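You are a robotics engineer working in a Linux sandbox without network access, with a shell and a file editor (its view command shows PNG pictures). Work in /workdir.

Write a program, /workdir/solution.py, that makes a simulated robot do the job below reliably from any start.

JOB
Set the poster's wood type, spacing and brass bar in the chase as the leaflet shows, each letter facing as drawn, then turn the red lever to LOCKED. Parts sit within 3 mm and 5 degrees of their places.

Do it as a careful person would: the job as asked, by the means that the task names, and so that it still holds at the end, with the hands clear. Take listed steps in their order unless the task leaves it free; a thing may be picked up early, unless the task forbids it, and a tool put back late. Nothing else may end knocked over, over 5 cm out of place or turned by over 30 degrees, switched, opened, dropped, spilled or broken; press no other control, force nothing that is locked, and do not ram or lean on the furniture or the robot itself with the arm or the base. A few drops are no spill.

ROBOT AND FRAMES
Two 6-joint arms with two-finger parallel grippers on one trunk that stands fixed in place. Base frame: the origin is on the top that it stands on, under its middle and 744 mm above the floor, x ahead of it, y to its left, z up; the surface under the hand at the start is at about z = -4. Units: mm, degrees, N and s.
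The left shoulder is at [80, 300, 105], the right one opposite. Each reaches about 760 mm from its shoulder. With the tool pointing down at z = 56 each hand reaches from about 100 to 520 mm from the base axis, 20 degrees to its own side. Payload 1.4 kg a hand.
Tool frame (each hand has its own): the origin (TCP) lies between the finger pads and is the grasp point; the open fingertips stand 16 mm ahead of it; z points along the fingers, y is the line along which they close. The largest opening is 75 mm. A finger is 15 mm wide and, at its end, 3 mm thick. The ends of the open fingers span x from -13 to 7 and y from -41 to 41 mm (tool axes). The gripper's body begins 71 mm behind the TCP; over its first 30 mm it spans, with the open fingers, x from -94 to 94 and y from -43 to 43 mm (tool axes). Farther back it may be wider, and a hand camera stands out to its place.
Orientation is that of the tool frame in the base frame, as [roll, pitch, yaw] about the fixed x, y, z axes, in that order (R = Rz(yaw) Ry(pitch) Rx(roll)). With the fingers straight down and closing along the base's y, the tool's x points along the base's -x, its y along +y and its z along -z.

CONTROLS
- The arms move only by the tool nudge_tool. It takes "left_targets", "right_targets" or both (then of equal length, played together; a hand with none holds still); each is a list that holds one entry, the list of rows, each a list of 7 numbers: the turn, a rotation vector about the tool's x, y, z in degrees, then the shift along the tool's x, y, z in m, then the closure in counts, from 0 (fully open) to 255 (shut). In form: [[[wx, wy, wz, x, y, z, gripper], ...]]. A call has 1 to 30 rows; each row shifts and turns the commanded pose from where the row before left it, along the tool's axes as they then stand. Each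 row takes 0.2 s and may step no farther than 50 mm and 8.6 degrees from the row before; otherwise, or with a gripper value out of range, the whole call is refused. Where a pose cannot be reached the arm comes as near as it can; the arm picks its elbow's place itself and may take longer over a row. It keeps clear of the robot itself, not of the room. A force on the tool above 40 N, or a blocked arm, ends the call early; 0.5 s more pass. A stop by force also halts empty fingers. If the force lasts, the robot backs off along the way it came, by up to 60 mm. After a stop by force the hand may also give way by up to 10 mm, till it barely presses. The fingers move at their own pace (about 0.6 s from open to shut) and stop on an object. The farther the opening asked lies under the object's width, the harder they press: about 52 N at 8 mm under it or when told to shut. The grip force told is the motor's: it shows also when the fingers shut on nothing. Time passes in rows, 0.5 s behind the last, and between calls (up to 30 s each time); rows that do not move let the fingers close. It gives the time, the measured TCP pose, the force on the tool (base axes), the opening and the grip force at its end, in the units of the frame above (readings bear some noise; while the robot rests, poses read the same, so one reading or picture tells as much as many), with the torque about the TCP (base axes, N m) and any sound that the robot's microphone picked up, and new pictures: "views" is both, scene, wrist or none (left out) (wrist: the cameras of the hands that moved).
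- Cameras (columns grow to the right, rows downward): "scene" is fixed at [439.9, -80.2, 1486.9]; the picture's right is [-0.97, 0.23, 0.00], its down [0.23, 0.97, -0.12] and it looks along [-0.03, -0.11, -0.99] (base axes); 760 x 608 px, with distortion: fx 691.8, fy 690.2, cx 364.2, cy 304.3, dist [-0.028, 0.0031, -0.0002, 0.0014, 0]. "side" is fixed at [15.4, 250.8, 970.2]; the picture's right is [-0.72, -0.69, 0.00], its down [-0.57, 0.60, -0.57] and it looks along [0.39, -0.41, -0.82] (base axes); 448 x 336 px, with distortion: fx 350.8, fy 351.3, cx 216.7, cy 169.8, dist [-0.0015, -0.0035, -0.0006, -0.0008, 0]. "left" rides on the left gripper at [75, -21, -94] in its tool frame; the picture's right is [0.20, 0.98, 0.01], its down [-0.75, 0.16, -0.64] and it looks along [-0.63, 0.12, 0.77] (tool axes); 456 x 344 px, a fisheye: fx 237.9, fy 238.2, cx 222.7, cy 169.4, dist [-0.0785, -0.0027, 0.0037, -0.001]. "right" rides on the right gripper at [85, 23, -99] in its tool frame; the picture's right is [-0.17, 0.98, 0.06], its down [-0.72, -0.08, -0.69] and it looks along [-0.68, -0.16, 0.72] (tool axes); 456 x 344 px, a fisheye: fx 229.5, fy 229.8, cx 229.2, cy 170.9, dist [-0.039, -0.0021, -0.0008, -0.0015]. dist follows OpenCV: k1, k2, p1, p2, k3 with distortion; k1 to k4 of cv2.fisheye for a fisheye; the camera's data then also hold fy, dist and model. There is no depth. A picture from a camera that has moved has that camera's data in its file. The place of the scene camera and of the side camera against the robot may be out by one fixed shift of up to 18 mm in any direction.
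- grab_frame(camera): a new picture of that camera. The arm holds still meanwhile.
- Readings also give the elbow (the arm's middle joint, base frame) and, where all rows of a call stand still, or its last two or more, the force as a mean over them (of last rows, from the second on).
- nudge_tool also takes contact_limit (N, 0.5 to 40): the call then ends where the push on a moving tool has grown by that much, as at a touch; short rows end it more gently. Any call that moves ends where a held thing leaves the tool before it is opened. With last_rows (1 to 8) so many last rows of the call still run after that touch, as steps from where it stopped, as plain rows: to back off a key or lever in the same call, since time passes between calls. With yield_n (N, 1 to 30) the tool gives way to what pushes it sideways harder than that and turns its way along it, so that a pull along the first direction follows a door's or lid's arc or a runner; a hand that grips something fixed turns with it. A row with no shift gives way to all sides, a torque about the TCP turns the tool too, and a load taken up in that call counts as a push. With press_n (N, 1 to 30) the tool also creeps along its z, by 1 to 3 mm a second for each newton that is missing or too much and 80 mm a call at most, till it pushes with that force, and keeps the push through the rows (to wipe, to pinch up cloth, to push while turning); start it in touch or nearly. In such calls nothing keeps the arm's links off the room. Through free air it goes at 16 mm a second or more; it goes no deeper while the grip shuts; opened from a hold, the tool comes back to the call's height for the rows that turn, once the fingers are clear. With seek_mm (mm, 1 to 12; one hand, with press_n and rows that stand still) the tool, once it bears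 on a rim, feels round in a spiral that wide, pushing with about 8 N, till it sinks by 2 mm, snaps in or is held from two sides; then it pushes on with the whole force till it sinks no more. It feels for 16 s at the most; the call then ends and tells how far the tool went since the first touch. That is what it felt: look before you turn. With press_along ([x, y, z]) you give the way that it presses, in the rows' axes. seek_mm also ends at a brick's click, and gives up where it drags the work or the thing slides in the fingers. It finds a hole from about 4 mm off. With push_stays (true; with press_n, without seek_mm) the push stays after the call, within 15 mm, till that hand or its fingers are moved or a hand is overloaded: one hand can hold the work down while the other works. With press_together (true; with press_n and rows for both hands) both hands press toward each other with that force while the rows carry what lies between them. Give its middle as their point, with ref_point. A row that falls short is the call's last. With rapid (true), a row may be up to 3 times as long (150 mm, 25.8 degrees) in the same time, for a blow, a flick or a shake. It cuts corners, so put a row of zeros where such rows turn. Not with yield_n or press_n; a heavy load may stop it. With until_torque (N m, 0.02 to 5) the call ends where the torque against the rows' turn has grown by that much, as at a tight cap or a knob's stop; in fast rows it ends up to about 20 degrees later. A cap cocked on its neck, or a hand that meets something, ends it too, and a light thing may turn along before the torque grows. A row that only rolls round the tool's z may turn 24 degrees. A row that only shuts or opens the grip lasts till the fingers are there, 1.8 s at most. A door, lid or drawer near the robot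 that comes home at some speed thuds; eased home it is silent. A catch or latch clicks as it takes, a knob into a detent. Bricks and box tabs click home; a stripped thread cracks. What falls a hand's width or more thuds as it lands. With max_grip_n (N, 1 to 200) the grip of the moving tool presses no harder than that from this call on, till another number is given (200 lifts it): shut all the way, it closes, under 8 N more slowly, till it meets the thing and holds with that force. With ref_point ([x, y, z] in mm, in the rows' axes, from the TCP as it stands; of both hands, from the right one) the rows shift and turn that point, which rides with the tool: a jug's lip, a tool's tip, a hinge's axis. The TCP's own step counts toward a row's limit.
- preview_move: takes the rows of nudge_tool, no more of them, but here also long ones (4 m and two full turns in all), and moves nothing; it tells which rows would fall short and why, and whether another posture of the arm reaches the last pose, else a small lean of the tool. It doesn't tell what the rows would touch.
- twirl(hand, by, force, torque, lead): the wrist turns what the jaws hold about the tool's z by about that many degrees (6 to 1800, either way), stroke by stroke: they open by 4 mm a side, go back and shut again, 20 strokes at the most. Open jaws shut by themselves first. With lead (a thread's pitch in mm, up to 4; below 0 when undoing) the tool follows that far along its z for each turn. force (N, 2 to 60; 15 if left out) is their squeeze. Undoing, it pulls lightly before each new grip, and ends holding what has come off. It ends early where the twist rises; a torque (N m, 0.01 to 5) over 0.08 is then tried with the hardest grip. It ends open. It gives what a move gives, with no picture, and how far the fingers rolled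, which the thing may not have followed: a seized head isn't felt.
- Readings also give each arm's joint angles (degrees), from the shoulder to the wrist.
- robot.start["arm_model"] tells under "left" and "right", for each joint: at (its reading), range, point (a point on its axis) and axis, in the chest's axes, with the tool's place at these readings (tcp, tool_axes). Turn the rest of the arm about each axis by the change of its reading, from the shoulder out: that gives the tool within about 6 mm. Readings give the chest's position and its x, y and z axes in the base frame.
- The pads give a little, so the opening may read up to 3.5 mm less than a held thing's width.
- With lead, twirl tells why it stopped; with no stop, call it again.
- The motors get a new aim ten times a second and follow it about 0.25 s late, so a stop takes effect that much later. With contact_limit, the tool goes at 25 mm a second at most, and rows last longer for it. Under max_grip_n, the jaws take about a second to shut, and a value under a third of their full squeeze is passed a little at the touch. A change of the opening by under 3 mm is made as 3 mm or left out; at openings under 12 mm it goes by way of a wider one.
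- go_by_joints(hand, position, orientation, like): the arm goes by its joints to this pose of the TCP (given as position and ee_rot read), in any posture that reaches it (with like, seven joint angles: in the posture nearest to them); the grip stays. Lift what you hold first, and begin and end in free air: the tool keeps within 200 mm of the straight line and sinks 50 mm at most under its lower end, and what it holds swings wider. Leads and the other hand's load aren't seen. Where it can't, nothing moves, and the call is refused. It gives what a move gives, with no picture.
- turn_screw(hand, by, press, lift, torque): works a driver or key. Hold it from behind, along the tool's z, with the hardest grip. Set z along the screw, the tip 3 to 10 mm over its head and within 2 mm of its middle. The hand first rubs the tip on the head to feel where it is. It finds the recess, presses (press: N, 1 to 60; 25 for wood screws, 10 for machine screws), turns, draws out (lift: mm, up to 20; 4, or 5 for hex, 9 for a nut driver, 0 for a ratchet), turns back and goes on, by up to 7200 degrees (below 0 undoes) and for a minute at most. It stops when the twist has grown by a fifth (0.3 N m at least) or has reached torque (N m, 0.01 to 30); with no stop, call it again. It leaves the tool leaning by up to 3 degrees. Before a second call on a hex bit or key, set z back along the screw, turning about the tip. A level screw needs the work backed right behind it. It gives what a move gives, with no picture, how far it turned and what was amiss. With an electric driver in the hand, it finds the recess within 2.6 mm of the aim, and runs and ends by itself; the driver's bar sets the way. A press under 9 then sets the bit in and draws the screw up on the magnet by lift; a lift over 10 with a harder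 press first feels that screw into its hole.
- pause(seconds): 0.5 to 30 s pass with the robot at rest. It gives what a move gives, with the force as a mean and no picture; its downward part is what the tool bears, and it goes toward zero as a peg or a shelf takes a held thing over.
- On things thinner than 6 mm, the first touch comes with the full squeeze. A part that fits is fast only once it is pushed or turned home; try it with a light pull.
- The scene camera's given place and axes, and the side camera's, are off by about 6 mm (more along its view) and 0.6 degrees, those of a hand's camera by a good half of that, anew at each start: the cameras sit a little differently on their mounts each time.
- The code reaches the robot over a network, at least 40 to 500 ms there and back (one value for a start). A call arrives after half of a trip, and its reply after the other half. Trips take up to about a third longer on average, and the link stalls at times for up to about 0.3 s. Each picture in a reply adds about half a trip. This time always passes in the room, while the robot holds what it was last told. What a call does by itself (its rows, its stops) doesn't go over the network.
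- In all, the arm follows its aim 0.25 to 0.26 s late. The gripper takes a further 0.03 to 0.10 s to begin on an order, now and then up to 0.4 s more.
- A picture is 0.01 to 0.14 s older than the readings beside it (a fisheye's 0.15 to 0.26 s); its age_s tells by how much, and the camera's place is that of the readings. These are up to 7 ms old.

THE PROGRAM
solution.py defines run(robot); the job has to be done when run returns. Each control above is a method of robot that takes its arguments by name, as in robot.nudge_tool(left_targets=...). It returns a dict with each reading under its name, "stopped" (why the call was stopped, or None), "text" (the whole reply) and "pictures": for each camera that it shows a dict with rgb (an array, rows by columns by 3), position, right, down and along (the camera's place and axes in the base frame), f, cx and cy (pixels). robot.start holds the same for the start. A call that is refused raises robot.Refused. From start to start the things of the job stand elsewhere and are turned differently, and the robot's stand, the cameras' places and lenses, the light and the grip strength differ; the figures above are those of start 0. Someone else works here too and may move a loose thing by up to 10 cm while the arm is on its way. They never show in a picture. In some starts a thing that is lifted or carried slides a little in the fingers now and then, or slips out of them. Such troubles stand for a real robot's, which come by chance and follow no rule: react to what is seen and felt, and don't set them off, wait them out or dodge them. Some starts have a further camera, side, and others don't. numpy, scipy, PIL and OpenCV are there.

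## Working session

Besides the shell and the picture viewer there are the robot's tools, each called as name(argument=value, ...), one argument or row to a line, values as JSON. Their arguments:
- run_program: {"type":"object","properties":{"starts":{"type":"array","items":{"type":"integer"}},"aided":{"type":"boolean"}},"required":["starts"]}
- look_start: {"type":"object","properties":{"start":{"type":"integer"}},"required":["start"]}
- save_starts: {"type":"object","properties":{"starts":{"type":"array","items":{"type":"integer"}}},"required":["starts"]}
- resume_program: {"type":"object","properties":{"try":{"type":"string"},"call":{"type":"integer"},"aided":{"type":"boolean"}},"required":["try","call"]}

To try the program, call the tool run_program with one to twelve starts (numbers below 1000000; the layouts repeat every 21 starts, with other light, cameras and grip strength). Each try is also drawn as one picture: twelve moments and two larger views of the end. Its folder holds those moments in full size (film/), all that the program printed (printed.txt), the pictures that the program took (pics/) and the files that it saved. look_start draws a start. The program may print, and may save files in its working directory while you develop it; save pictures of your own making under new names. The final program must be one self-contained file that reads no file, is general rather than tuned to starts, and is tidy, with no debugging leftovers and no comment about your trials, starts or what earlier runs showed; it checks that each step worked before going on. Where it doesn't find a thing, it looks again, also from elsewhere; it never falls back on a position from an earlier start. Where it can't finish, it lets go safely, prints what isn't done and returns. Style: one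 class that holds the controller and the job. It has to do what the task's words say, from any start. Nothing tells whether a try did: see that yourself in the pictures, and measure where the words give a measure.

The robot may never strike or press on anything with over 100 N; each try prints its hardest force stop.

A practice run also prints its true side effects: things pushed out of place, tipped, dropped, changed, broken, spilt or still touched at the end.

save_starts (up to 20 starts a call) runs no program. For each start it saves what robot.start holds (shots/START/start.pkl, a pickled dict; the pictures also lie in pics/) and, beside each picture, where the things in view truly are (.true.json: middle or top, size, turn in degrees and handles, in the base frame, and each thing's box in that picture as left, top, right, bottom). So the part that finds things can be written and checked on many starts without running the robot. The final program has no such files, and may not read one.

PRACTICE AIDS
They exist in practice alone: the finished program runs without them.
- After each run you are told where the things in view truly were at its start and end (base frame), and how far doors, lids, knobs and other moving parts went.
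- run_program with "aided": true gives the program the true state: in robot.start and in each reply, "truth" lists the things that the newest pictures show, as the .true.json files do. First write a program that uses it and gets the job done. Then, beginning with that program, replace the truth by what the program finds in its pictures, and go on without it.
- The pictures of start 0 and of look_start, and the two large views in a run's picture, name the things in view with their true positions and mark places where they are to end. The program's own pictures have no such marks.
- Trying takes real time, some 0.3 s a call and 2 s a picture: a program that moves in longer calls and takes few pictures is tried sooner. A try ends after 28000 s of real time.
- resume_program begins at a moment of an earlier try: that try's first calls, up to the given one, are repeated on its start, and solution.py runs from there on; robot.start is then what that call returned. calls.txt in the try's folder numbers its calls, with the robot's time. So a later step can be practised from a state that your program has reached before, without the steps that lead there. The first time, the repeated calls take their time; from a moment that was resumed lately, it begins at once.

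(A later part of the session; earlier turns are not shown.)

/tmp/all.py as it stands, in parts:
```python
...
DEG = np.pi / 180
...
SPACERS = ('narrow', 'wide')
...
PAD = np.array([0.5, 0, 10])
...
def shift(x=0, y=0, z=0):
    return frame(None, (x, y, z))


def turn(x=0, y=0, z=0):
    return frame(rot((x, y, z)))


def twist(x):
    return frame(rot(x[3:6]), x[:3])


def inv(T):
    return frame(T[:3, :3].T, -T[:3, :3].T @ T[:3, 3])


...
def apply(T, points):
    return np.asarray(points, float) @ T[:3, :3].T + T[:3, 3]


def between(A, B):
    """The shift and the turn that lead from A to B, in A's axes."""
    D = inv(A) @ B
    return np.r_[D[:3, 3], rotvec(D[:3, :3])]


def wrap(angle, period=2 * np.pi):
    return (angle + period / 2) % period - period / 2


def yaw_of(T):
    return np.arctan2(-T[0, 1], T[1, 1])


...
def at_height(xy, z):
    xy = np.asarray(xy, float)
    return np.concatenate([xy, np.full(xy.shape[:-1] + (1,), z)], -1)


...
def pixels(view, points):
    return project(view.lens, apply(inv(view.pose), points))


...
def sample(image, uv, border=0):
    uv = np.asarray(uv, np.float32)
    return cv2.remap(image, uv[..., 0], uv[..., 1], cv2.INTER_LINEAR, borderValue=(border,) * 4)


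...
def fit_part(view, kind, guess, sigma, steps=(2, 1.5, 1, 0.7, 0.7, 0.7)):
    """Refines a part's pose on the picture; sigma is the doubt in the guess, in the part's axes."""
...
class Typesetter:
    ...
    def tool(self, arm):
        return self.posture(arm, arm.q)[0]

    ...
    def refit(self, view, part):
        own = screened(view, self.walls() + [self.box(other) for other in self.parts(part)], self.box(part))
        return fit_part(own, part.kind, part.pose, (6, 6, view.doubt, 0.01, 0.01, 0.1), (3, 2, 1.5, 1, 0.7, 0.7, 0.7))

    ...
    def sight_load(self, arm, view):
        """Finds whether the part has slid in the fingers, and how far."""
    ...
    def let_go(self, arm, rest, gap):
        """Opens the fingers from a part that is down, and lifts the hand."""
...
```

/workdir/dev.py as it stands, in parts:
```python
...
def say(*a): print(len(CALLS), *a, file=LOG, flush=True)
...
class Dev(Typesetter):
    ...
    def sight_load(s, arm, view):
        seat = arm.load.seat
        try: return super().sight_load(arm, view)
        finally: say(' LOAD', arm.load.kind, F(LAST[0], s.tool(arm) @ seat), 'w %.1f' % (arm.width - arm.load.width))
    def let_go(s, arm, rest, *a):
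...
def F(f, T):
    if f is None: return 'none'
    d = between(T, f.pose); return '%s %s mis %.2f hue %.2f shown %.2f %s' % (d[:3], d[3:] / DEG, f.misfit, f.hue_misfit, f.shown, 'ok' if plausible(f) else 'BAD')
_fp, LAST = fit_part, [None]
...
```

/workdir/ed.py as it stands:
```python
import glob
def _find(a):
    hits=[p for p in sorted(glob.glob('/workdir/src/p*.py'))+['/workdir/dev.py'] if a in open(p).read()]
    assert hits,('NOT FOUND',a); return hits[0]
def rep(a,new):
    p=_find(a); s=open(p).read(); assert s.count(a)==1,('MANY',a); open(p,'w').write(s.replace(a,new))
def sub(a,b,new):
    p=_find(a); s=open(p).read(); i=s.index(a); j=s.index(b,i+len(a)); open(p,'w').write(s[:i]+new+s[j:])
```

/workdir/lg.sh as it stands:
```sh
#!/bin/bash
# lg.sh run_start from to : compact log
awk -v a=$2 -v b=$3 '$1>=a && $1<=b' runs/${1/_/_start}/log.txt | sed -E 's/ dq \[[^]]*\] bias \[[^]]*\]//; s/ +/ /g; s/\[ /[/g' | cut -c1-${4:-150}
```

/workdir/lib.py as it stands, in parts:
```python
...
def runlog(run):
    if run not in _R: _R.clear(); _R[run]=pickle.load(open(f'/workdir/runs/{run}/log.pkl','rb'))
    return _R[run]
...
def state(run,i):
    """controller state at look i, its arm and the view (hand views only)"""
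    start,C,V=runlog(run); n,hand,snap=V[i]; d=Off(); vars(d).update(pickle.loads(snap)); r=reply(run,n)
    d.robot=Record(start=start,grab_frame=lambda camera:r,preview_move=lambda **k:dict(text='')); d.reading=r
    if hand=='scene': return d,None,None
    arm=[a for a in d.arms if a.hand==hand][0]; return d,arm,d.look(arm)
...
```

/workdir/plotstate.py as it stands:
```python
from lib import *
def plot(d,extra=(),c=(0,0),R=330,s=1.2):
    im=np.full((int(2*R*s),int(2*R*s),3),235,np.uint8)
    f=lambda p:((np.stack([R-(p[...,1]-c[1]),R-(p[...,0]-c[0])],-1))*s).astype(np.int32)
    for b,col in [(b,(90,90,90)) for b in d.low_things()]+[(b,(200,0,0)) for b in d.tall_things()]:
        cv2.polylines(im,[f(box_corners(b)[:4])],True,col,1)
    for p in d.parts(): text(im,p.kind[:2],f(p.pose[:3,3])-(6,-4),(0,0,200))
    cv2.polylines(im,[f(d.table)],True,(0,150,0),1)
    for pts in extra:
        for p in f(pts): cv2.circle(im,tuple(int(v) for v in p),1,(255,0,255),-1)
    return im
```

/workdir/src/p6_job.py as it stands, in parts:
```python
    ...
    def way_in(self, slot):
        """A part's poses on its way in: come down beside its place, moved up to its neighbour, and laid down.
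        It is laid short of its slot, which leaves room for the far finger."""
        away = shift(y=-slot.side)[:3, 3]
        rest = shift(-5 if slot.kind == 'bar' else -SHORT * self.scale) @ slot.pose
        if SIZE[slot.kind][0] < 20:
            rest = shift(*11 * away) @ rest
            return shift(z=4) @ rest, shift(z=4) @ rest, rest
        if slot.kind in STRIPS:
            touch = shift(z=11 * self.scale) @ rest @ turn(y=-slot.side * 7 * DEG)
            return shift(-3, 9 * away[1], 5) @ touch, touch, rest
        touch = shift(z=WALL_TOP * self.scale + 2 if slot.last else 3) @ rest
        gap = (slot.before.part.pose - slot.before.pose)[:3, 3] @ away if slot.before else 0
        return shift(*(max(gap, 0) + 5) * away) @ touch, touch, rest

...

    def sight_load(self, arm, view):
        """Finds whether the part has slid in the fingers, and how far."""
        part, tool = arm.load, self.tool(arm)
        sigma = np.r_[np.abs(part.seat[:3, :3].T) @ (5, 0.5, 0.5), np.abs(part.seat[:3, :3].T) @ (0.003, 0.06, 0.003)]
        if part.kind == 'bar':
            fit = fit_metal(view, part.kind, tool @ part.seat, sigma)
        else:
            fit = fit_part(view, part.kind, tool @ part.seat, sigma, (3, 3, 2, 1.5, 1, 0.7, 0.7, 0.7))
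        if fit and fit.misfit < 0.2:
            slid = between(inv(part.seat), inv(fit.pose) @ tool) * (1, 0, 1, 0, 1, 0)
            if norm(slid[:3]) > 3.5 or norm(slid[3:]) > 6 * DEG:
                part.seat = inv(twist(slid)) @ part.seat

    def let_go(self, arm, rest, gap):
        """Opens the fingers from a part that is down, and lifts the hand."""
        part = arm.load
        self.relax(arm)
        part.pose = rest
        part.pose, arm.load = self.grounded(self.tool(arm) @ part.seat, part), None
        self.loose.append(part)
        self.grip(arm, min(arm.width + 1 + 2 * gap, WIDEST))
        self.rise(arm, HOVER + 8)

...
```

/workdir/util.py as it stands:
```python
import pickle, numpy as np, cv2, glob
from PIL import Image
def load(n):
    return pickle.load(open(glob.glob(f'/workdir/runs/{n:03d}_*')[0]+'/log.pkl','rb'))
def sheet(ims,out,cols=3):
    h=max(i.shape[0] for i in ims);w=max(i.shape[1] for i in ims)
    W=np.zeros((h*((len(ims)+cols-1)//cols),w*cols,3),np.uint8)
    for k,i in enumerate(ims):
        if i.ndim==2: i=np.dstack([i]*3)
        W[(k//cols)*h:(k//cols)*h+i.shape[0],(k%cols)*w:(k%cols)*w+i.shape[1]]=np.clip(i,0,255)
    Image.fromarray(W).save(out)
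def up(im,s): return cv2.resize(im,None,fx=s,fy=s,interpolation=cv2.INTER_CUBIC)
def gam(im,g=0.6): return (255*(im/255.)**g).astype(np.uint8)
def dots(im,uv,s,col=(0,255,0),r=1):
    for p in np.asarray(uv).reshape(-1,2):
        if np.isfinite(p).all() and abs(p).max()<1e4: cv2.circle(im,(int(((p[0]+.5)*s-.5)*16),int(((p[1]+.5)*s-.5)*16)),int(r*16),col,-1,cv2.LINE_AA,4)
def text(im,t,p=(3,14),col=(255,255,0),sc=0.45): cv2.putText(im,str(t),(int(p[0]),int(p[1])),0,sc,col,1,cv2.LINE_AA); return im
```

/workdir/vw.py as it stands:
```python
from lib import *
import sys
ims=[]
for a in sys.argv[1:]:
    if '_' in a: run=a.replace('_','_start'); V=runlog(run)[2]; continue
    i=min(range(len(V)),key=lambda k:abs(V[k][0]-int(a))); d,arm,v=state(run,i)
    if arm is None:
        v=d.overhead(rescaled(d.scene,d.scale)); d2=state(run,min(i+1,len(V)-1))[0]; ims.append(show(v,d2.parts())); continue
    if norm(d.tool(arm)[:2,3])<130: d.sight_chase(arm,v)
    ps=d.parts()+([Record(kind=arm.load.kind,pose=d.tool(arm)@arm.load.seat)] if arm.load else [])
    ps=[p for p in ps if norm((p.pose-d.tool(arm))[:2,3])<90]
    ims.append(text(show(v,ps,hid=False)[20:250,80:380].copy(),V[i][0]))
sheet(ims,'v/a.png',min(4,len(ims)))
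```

View /workdir/v/a.png

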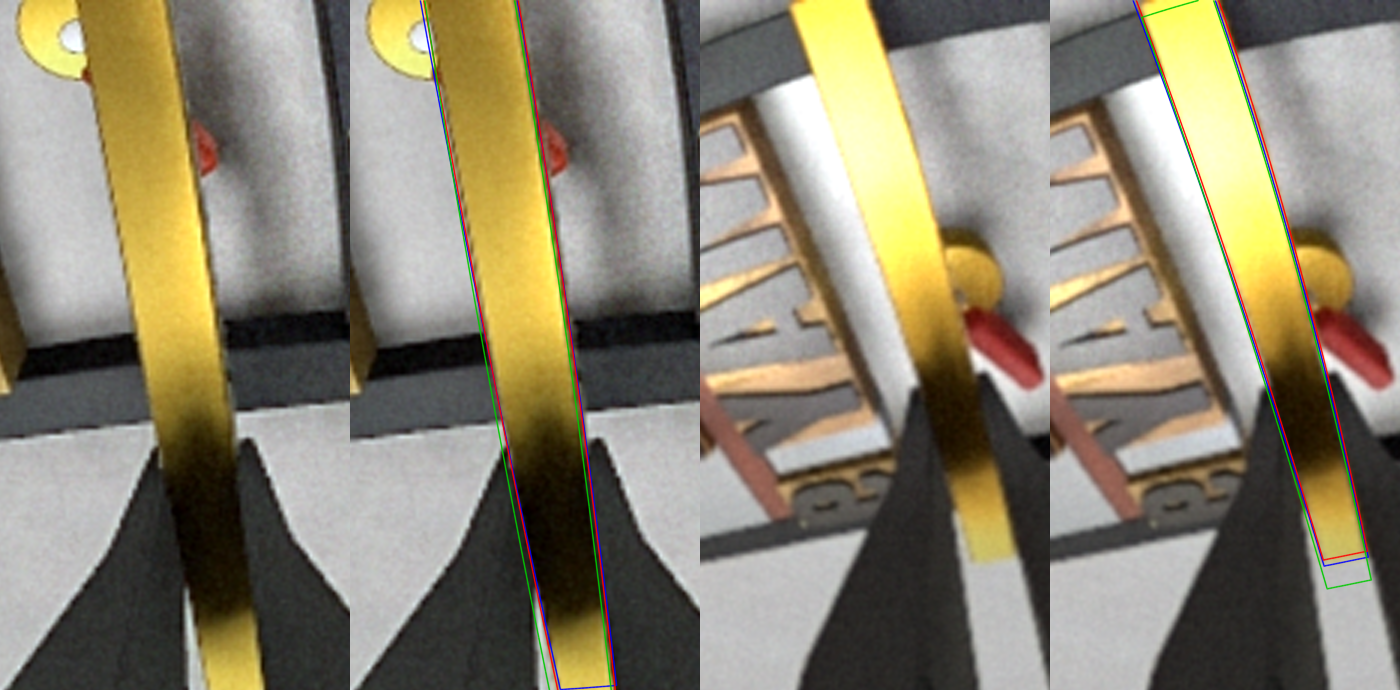

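```bash
cd /workdir && export OMP_NUM_THREADS=1 && python3 - <<'E'
import glob,re,numpy as np
for f in sorted(glob.glob('runs/02[12]*/log.txt')):
    for l in open(f):
        if ' LOAD ' in l and 'bar' not in l:
            m=re.findall(r'\[([^]]*)\]',l)
            if len(m)<2: continue
            p,r=[np.array(x.split(),float) for x in m[:2]]
            if np.linalg.norm(p)>3.5 or np.linalg.norm(r)>6: print(f[5:-8].replace('_start','_'),re.sub(' +',' ',l.strip()))
E
./lg.sh 022_11 440 474 125 | grep -v "look\|edges\|mv"; python3 vw.py 022_11 444 473 485 022_16 964
```

```text
021_28 337 LOAD I [-0.52 -3.91 -1.37] [-0.82 0.03 0.19] mis 0.03 hue 0.04 shown 0.73 ok w -1.2
021_28 585 LOAD A [-0.65 0.23 3.86] [-0.05 -2.4 0.2 ] mis 0.13 hue 0.12 shown 0.88 ok w -0.7
021_30 158 LOAD I [ 0.81 -0.05 0.18] [ 0.07 -6.18 -0.13] mis 0.06 hue 0.06 shown 0.89 ok w -0.8
022_11 444 LOAD I [0.12 0.28 1.75] [ 0.34 -6.25 -0.32] mis 0.12 hue 0.11 shown 0.88 ok w -1.0
022_11 485 LOAD R [-2.19 -0.24 4.7 ] [-0.12 -0.29 0.06] mis 0.13 hue 0.15 shown 0.87 ok w -1.0
022_11 496 LOAD R [ 2.66 0.47 -3.91] [0.06 1.51 0.27] mis 0.03 hue 0.04 shown 0.90 ok w -1.0
022_11 741 LOAD A [-1.03 -0.4 4.37] [ 0.7 -3.2 -0.77] mis 0.13 hue 0.14 shown 0.88 ok w -1.0
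022_15 778 LOAD reglet [-1.64 0.22 -3.49] [-0.17 0.23 0.3 ] mis 0.08 hue 0.10 shown 0.90 ok w -1.1
022_16 758 LOAD R [-3.85 0.01 4.84] [ 0.09 -3.82 -0.11] mis 0.10 hue 0.08 shown 0.88 ok w -0.5
022_16 964 LOAD A [-0.52 -0.3 8.04] [ 0.33 3.58 -0.67] mis 0.17 hue 0.17 shown 0.86 ok w -0.7
022_16 977 LOAD A [ 1.71 -0.04 -7.23] [ 0.42 8.94 -0.52] mis 0.05 hue 0.07 shown 0.90 ok w -0.7
022_18 453 LOAD R [-0.85 0.55 3.46] [-0.38 4.39 0.48] mis 0.14 hue 0.15 shown 0.86 ok w -0.6
022_19 341 LOAD F [-1.84 0.48 -3.02] [-0.09 -0.65 -0.26] mis 0.03 hue 0.04 shown 0.90 ok w -0.9
022_19 765 LOAD Y [ 2.75 0.1 -2.4 ] [ 0.2 3.93 -0.33] mis 0.08 hue 0.03 shown 0.90 ok w -0.9
022_20 465 LOAD A [3.04 0.35 4.21] [-0.36 6.91 -0.5 ] mis 0.07 hue 0.05 shown 0.89 ok w -0.9
022_20 674 LOAD R [-1.45 -0.7 -3.99] [ 0.03 -0.53 -0.05] mis 0.18 hue 0.40 shown 0.91 ok w -0.5
444 LOAD I [0.12 0.28 1.75] [0.34 -6.25 -0.32] mis 0.12 hue 0.11 shown 0.88 ok w -1.0
444 TROUBLE the I has slid too far in the fingers
448 LOAD I [0.63 0.5 -0.67] [0.25 0.9 0.14] mis 0.03 hue 0.05 shown 0.89 ok w -1.0
450 DOWN I [0.53 -0.21 -0.34] [-0.11 0.01 -0.06]
453 PLAN I (0.5 175.2 6.3 y-0.1 t0.0) ('left', 0, 0, 10, '1.0', array([1.55, 0. , 15.97]), False) 0.2s t 874.9
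456 refit I [-0.03 -2.12 -1.9 ] [0.91 1.53 0.52] mis 0.03 hue 0.05 shown 1.00 ok
456 take_in 11 gone new
456 INSPECT I (0.5 173.1 6.3 y0.4 t0.0) fix [-0.26 -1.82 2.02]
463 LOAD I [0.7 0.6 -0.32] [0.38 -0.24 -0.28] mis 0.15 hue 0.12 shown 0.89 ok w -1.0
468 DOWN I [0.09 0.48 -1.42] [0.23 -0.23 -0.08]
472 refit I [0.19 0.45 0.28] [-1.13 0.63 -2.05] mis 0.09 hue 0.08 shown 0.99 ok
472 PLAN R (58.9 350.4 6.3 y92.5 t0.0) ('left', 0, 0, 10, '1.0', array([1.55, 0. , 15.97]), False) 0.1s t 903.4
```

View /workdir/v/a.png

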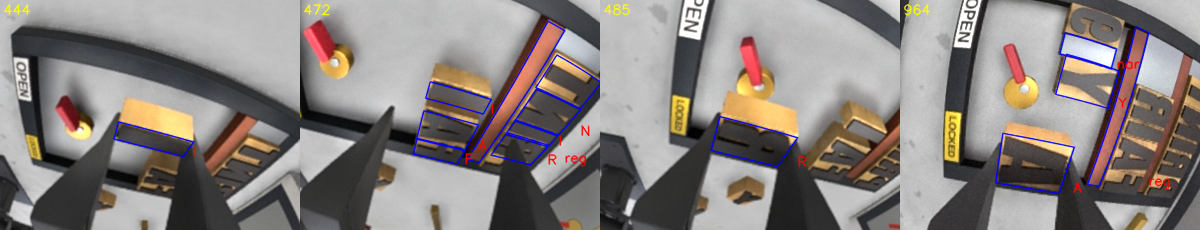

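```bash
cd /workdir && export OMP_NUM_THREADS=1 && cat > t_load3.py <<'E'
from lib import *
import sys,os
R=[]; rng=np.random.default_rng(1)
for run in sorted(os.path.basename(p) for n in sys.argv[2:] for p in glob.glob(f'runs/{n}_*')):
    if not os.path.exists(f'runs/{run}/log.pkl'): continue
    V=runlog(run)[2]
    for i,(n,hand,snap) in enumerate(V):
        if hand=='scene': continue
        a=[a for a in pickle.loads(snap)['arms'] if a.hand==hand][0]
        if not a.load or a.load.kind=='bar': continue
        d,arm,v=state(run,i); part,tool=arm.load,d.tool(arm)
        for fake in (0,1):
            e=np.array([rng.choice([-1,1])*rng.uniform(4,9),0,rng.uniform(-2,2),0,rng.uniform(-9,9)*DEG,0])*fake
            seat=shift(*PAD)@twist(e)@shift(*-PAD)@part.seat
            sigma = np.r_[np.abs(seat[:3, :3].T) @ (5, 0.5, 0.5), np.abs(seat[:3, :3].T) @ (0.003, 0.06, 0.003)]
            tight=np.r_[0.3,0.3,0.3,0.005,0.005,0.005]*(3 if part.kind in SPACERS else 1)
            fs=[fit_part(v, part.kind, tool @ seat, tight, (1,0.7,0.7)), fit_part(v, part.kind, tool @ seat, sigma, (3, 3, 2, 1.5, 1, 0.7, 0.7, 0.7))]
            if all(fs): R.append((run,n,part.kind,fake,[(between(tool@seat,f.pose),between(tool@part.seat,f.pose),f.misfit) for f in fs]))
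pickle.dump(R,open(sys.argv[1],'wb'))
E
(python3 t_load3.py /tmp/l1.pkl 019 020 & python3 t_load3.py /tmp/l2.pkl 021 022; wait); cat > t_load4.py <<'E'
import pickle,numpy as np
from numpy.linalg import norm
R=sum((pickle.load(open(f'/tmp/l{k}.pkl','rb')) for k in (1,2)),[]); D=np.pi/180
big=lambda x:norm(x[[0,2]])>3.5 or abs(x[4])>6*D
for run,n,k,fake,((x0,e0,m0),(x1,e1,m1)) in R:
    if not fake and big(x1) and m1<.2: print(run.replace('_start','_'),n,k,'tight %.1f %.1f m%.2f'%(x0[0],x0[2],m0),'free %.1f %.1f r%.1f m%.2f'%(x1[0],x1[2],x1[4]/D,m1),'*'*int(m1<.5*m0))
for ratio in (9,1,.7,.5,.4):
    out=[]
    for fake in (0,1):
        S=[r[4] for r in R if r[3]==fake]; acc=[s for s in S if big(s[1][0]) and s[1][2]<min(.2,ratio*s[0][2])]
        out+=[len(S),len(acc),sum(big(s[1][1]) for s in acc)]
    print(ratio,out)
E
python3 t_load4.py
```

```text
019_10 249 I tight -1.1 -0.3 m0.04 free -3.0 -1.8 r0.1 m0.04 
019_10 267 R tight 0.4 1.3 m0.07 free 2.0 3.0 r-2.4 m0.06 
019_10 398 F tight -0.3 -0.7 m0.11 free -1.3 -3.5 r-1.4 m0.10 
019_10 495 R tight 1.4 1.8 m0.02 free 2.2 2.8 r-3.6 m0.02 
019_21 205 P tight -1.3 0.3 m0.10 free -8.5 -0.9 r8.6 m0.09 
019_22 76 narrow tight -0.8 -0.6 m0.58 free 8.3 0.0 r-2.1 m0.04 *
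019_26 1049 Y tight -0.1 -0.0 m0.17 free -2.7 5.5 r-2.7 m0.19 
019_26 1069 Y tight 0.1 -2.5 m0.08 free 3.1 -7.0 r3.5 m0.03 *
019_31 447 N tight -0.0 2.5 m0.04 free 0.2 3.8 r0.6 m0.04 
019_4 481 I tight 1.6 -2.2 m0.01 free 2.2 -2.9 r-0.5 m0.01 
019_6 609 9 tight 1.0 2.7 m0.05 free 1.6 3.8 r-3.8 m0.05 
020_23 142 I tight -1.1 -1.1 m0.16 free 0.1 -5.8 r-1.8 m0.04 *
020_27 108 N tight -0.2 2.6 m0.10 free -2.0 5.1 r1.1 m0.08 
020_28 551 A tight 0.7 0.5 m0.12 free -0.5 3.9 r-2.2 m0.13 
020_29 379 R tight -0.2 1.9 m0.05 free 0.4 3.5 r-3.9 m0.02 *
020_30 139 I tight -1.4 0.1 m0.06 free 6.1 4.3 r10.0 m0.10 
020_31 476 I tight -0.8 -1.0 m0.08 free -3.0 -3.3 r-3.6 m0.07 
020_31 667 A tight 0.9 -0.8 m0.17 free 2.3 -5.1 r6.2 m0.16 
021_28 585 A tight 0.4 1.1 m0.12 free -0.6 3.9 r-2.4 m0.13 
021_30 158 I tight 1.0 -0.4 m0.05 free 0.8 0.2 r-6.2 m0.06 
022_11 444 I tight 0.7 0.4 m0.14 free 0.1 1.7 r-6.3 m0.12 
022_11 485 R tight 0.2 1.6 m0.15 free -2.2 4.7 r-0.3 m0.13 
022_11 496 R tight 1.6 -2.6 m0.03 free 2.7 -3.9 r1.5 m0.03 
022_11 741 A tight 0.1 0.9 m0.14 free -1.0 4.4 r-3.2 m0.13 
022_15 778 reglet tight -1.1 -1.3 m0.08 free -1.6 -3.5 r0.2 m0.08 
022_16 758 R tight 0.1 1.0 m0.12 free -3.8 4.8 r-3.8 m0.10 
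022_16 964 A tight 0.8 -0.3 m0.14 free -0.5 8.0 r3.6 m0.17 
022_16 977 A tight -0.4 -2.1 m0.09 free 1.7 -7.2 r8.9 m0.05 
022_18 453 R tight 0.1 1.8 m0.17 free -0.8 3.5 r4.4 m0.14 
022_19 341 F tight -0.9 -1.7 m0.03 free -1.8 -3.0 r-0.7 m0.03 
022_19 765 Y tight 1.0 -0.8 m0.12 free 2.7 -2.4 r3.9 m0.08 
022_20 465 A tight -0.0 -0.2 m0.07 free 3.0 4.2 r6.9 m0.07 
022_20 674 R tight -1.1 -0.7 m0.17 free -1.4 -4.0 r-0.5 m0.18 
9 [653, 33, np.int64(33), 653, 429, np.int64(135)]
1 [653, 23, np.int64(23), 653, 424, np.int64(133)]
0.7 [653, 6, np.int64(6), 653, 390, np.int64(111)]
0.5 [653, 4, np.int64(4), 653, 339, np.int64(96)]
0.4 [653, 3, np.int64(3), 653, 302, np.int64(88)]
```

```bash
cd /workdir && export OMP_NUM_THREADS=1 && cat > t_n.py <<'E'
from lib import *
Y={11:-41,12:107,13:-66,14:-173,15:-64,16:-148,17:-89,18:-70,19:125,20:-115}; ims=[]; raw=[]
for s,y in Y.items():
    run=f'022_start{s}'; V=runlog(run)[2]
    n=[int(l.split()[0]) for l in open(f'runs/{run}/log.txt') if 'INSPECT N' in l][0]
    i=[k for k in range(len(V)) if V[k][0]==n][0]; d,arm,v=state(run,i); p=[p for p in d.loose if p.kind=='N'][0]; f=d.refit(v,p); T=f.pose
    if abs(wrap(yaw_of(inv(arm.base)@T)-y*DEG))>1.5: T=T@turn(z=np.pi)
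    g=np.stack(np.meshgrid(np.arange(-22,22.1,.2),np.arange(26,-26.1,-.2)),-1)
    im=sample(v.image,pixels(v,apply(T,at_height(g,11)*v.scale))); raw.append(im)
    ims.append(text(np.clip(im*210,0,255).astype(np.uint8),s))
m=np.mean(raw,0); ims+=[np.clip(m*210,0,255).astype(np.uint8),np.clip(128+(m-m[::-1,::-1])*400,0,255).astype(np.uint8)]
sheet(ims,'v/a.png',6)
E
python3 t_n.py
```

```text
(no output)
```

View /workdir/v/a.png

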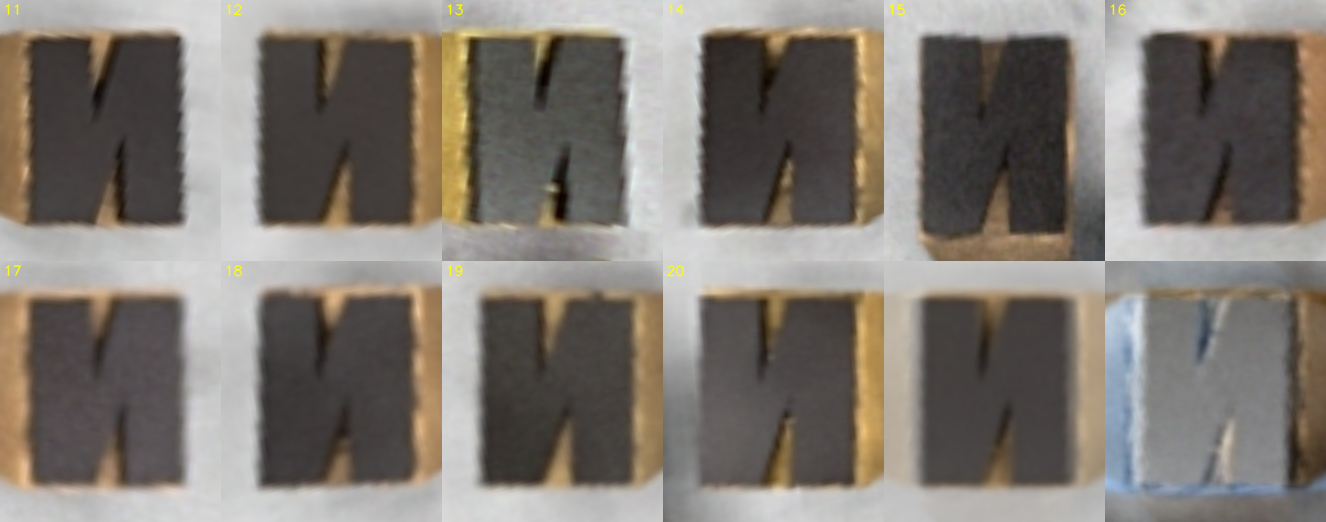

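```bash
cd /workdir && cat > e4.py <<'E'
from ed import *
sub("    def sight_load(self, arm, view):", "    def let_go(", '''    def sight_load(self, arm, view):
        """Finds whether the part has clearly slid in the fingers, and how far. The bar mirrors the fingers too much
        for that, and is left to touch."""
        part, tool = arm.load, self.tool(arm)
        if part.kind == 'bar':
            return
        sigma = np.r_[np.abs(part.seat[:3, :3].T) @ (5, 0.5, 0.5), np.abs(part.seat[:3, :3].T) @ (0.003, 0.06, 0.003)]
        fit = fit_part(view, part.kind, tool @ part.seat, sigma, (3, 3, 2, 1.5, 1, 0.7, 0.7, 0.7))
        sigma = np.repeat((0.3, 0.005), 3) * (3 if part.kind in SPACERS else 1)
        unmoved = fit_part(view, part.kind, tool @ part.seat, sigma, (1, 0.7, 0.7))
        if fit and unmoved and fit.misfit < min(0.2, 0.65 * unmoved.misfit):
            slid = between(inv(part.seat), inv(fit.pose) @ tool) * (1, 0, 1, 0, 1, 0)
            if norm(slid[:3]) > 3.5 or norm(slid[3:]) > 6 * DEG:
                part.seat = inv(twist(slid)) @ part.seat

''')
rep("rest = shift(-5 if slot.kind == 'bar'", "rest = shift(-4.2 if slot.kind == 'bar'")
rep("return shift(-3, 9 * away[1], 5) @ touch", "return shift(-2.5, 9 * away[1], 5) @ touch")
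rep("""        finally: say(' LOAD', arm.load.kind, F(LAST[0], s.tool(arm) @ seat),""", """        finally: say(' LOAD' if seat is arm.load.seat else ' SLID', arm.load.kind, between(seat, arm.load.seat) / (1, 1, 1, DEG, DEG, DEG),""")
E
python3 e4.py; export OMP_NUM_THREADS=1; grep -E "SHOVE|DRAG|PLAN|TROUBLE|new [A-Za-z]" runs/022_start16/log.txt | awk '$1>=100 && $1<=420' | sed -E 's/ +/ /g; s/array//g' | cut -c1-190; python3 - <<'E'
from plotstate import *
ims=[]
for run,call in (('022_start16',148),('022_start20',100)):
    V=runlog(run)[2]; i=max(k for k in range(len(V)) if V[k][0]<=call); d,arm,v=state(run,i)
    ims.append(plot(d,c=(-100,-100),R=330,s=0.7))
sheet(ims,'v/a.png',2)
E
```

```text
139 PLAN T (-184.2 -3.2 6.5 y-117.0 t0.0) None 34.6s t 249.1
148 SHOVE T (-184.2 -3.2 6.5 y-117.0 t0.0) ('left', ([ 73.13, -70.76, -58.4 ]), '(-187.6 -39.8 13.9 y1.6 t34.1)', ([ 5.55, 68.55, 0. ])) 5.7s
157 take_in 11 gone new T(-181.0 52.0 6.5 y-96.4 t0.0)
157 PLAN T (-181.0 52.0 6.5 y-96.4 t0.0) None 0.8s t 279.0
164 SHOVE T (-181.0 52.0 6.5 y-96.4 t0.0) ('left', ([ 75.51, -15.53, -58.61]), '(-174.9 86.2 13.8 y38.5 t17.7)', ([ -5.96, -76.66, 0. ])) 3.8s
173 take_in 11 gone new T(-191.4 -7.6 6.5 y-97.6 t0.0)
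241 PLAN T (-191.4 -7.6 6.5 y-97.6 t0.0) None 28.4s t 342.9
247 SHOVE T (-191.4 -7.6 6.5 y-97.6 t0.0) ('left', ([ 66.05, -75.19, -58.37]), '(-197.1 -41.3 13.4 y-19.3 t31.8)', ([16.39, 59.49, 0. ])) 3.6s
256 take_in 10 gone M(-208.0 -77.7 6.5 y164.8 t0.0) new T(-179.8 39.6 6.5 y-101.8 t0.0)
256 PLAN T (-179.8 39.6 6.5 y-101.8 t0.0) None 0.8s t 369.4
258 SHOVE T (-179.8 39.6 6.5 y-101.8 t0.0) ('left', ([ 76.9 , -27.9 , -58.57]), '(-172.4 74.1 13.8 y61.8 t26.5)', ([ -4.98, -84.47, 0. ])) 2.8s
268 take_in 12 gone new T(-180.7 -32.0 6.5 y-83.0 t0.0) bar(-390.2 -150.5 2.1 y90.5 t0.0) M(-287.3 -118.6 6.5 y166.0 t0.0)
348 PLAN T (-180.7 -32.0 6.5 y-83.0 t0.0) None 28.7s t 436.5
351 SHOVE T (-180.7 -32.0 6.5 y-83.0 t0.0) ('right', ([ 77.14, 500.53, -58.31]), '(-166.4 1.3 15.5 y58.4 t24.8)', ([-23.31, -61.89, 0. ])) 2.9s
362 take_in 12 gone new T(-200.7 -78.0 6.5 y-93.2 t0.0)
394 PLAN T (-200.7 -78.0 6.5 y-93.2 t0.0) ('left', 0, 0, -10, '1.0', ([-0.45, 0. , 15.38]), False) 15.2s t 495.0
419 take_in 18 gone bar(100.1 -206.4 2.1 y81.6 t0.0) reglet(24.6 -419.5 2.1 y106.7 t0.0) A(35.8 -301.2 6.5 y-157.1 t0.0) A(-188.9 -194.1 6.5 y-73.6 t0.0) 9(-51.9 -291.3 6.5 y116.5 t0.0) R(-1
419 PLAN N (133.6 236.7 6.5 y29.7 t0.0) ('left', 0, 0, 10, '1.0', ([ 1.55, 0. , 15.95]), False) 0.2s t 540.3
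```

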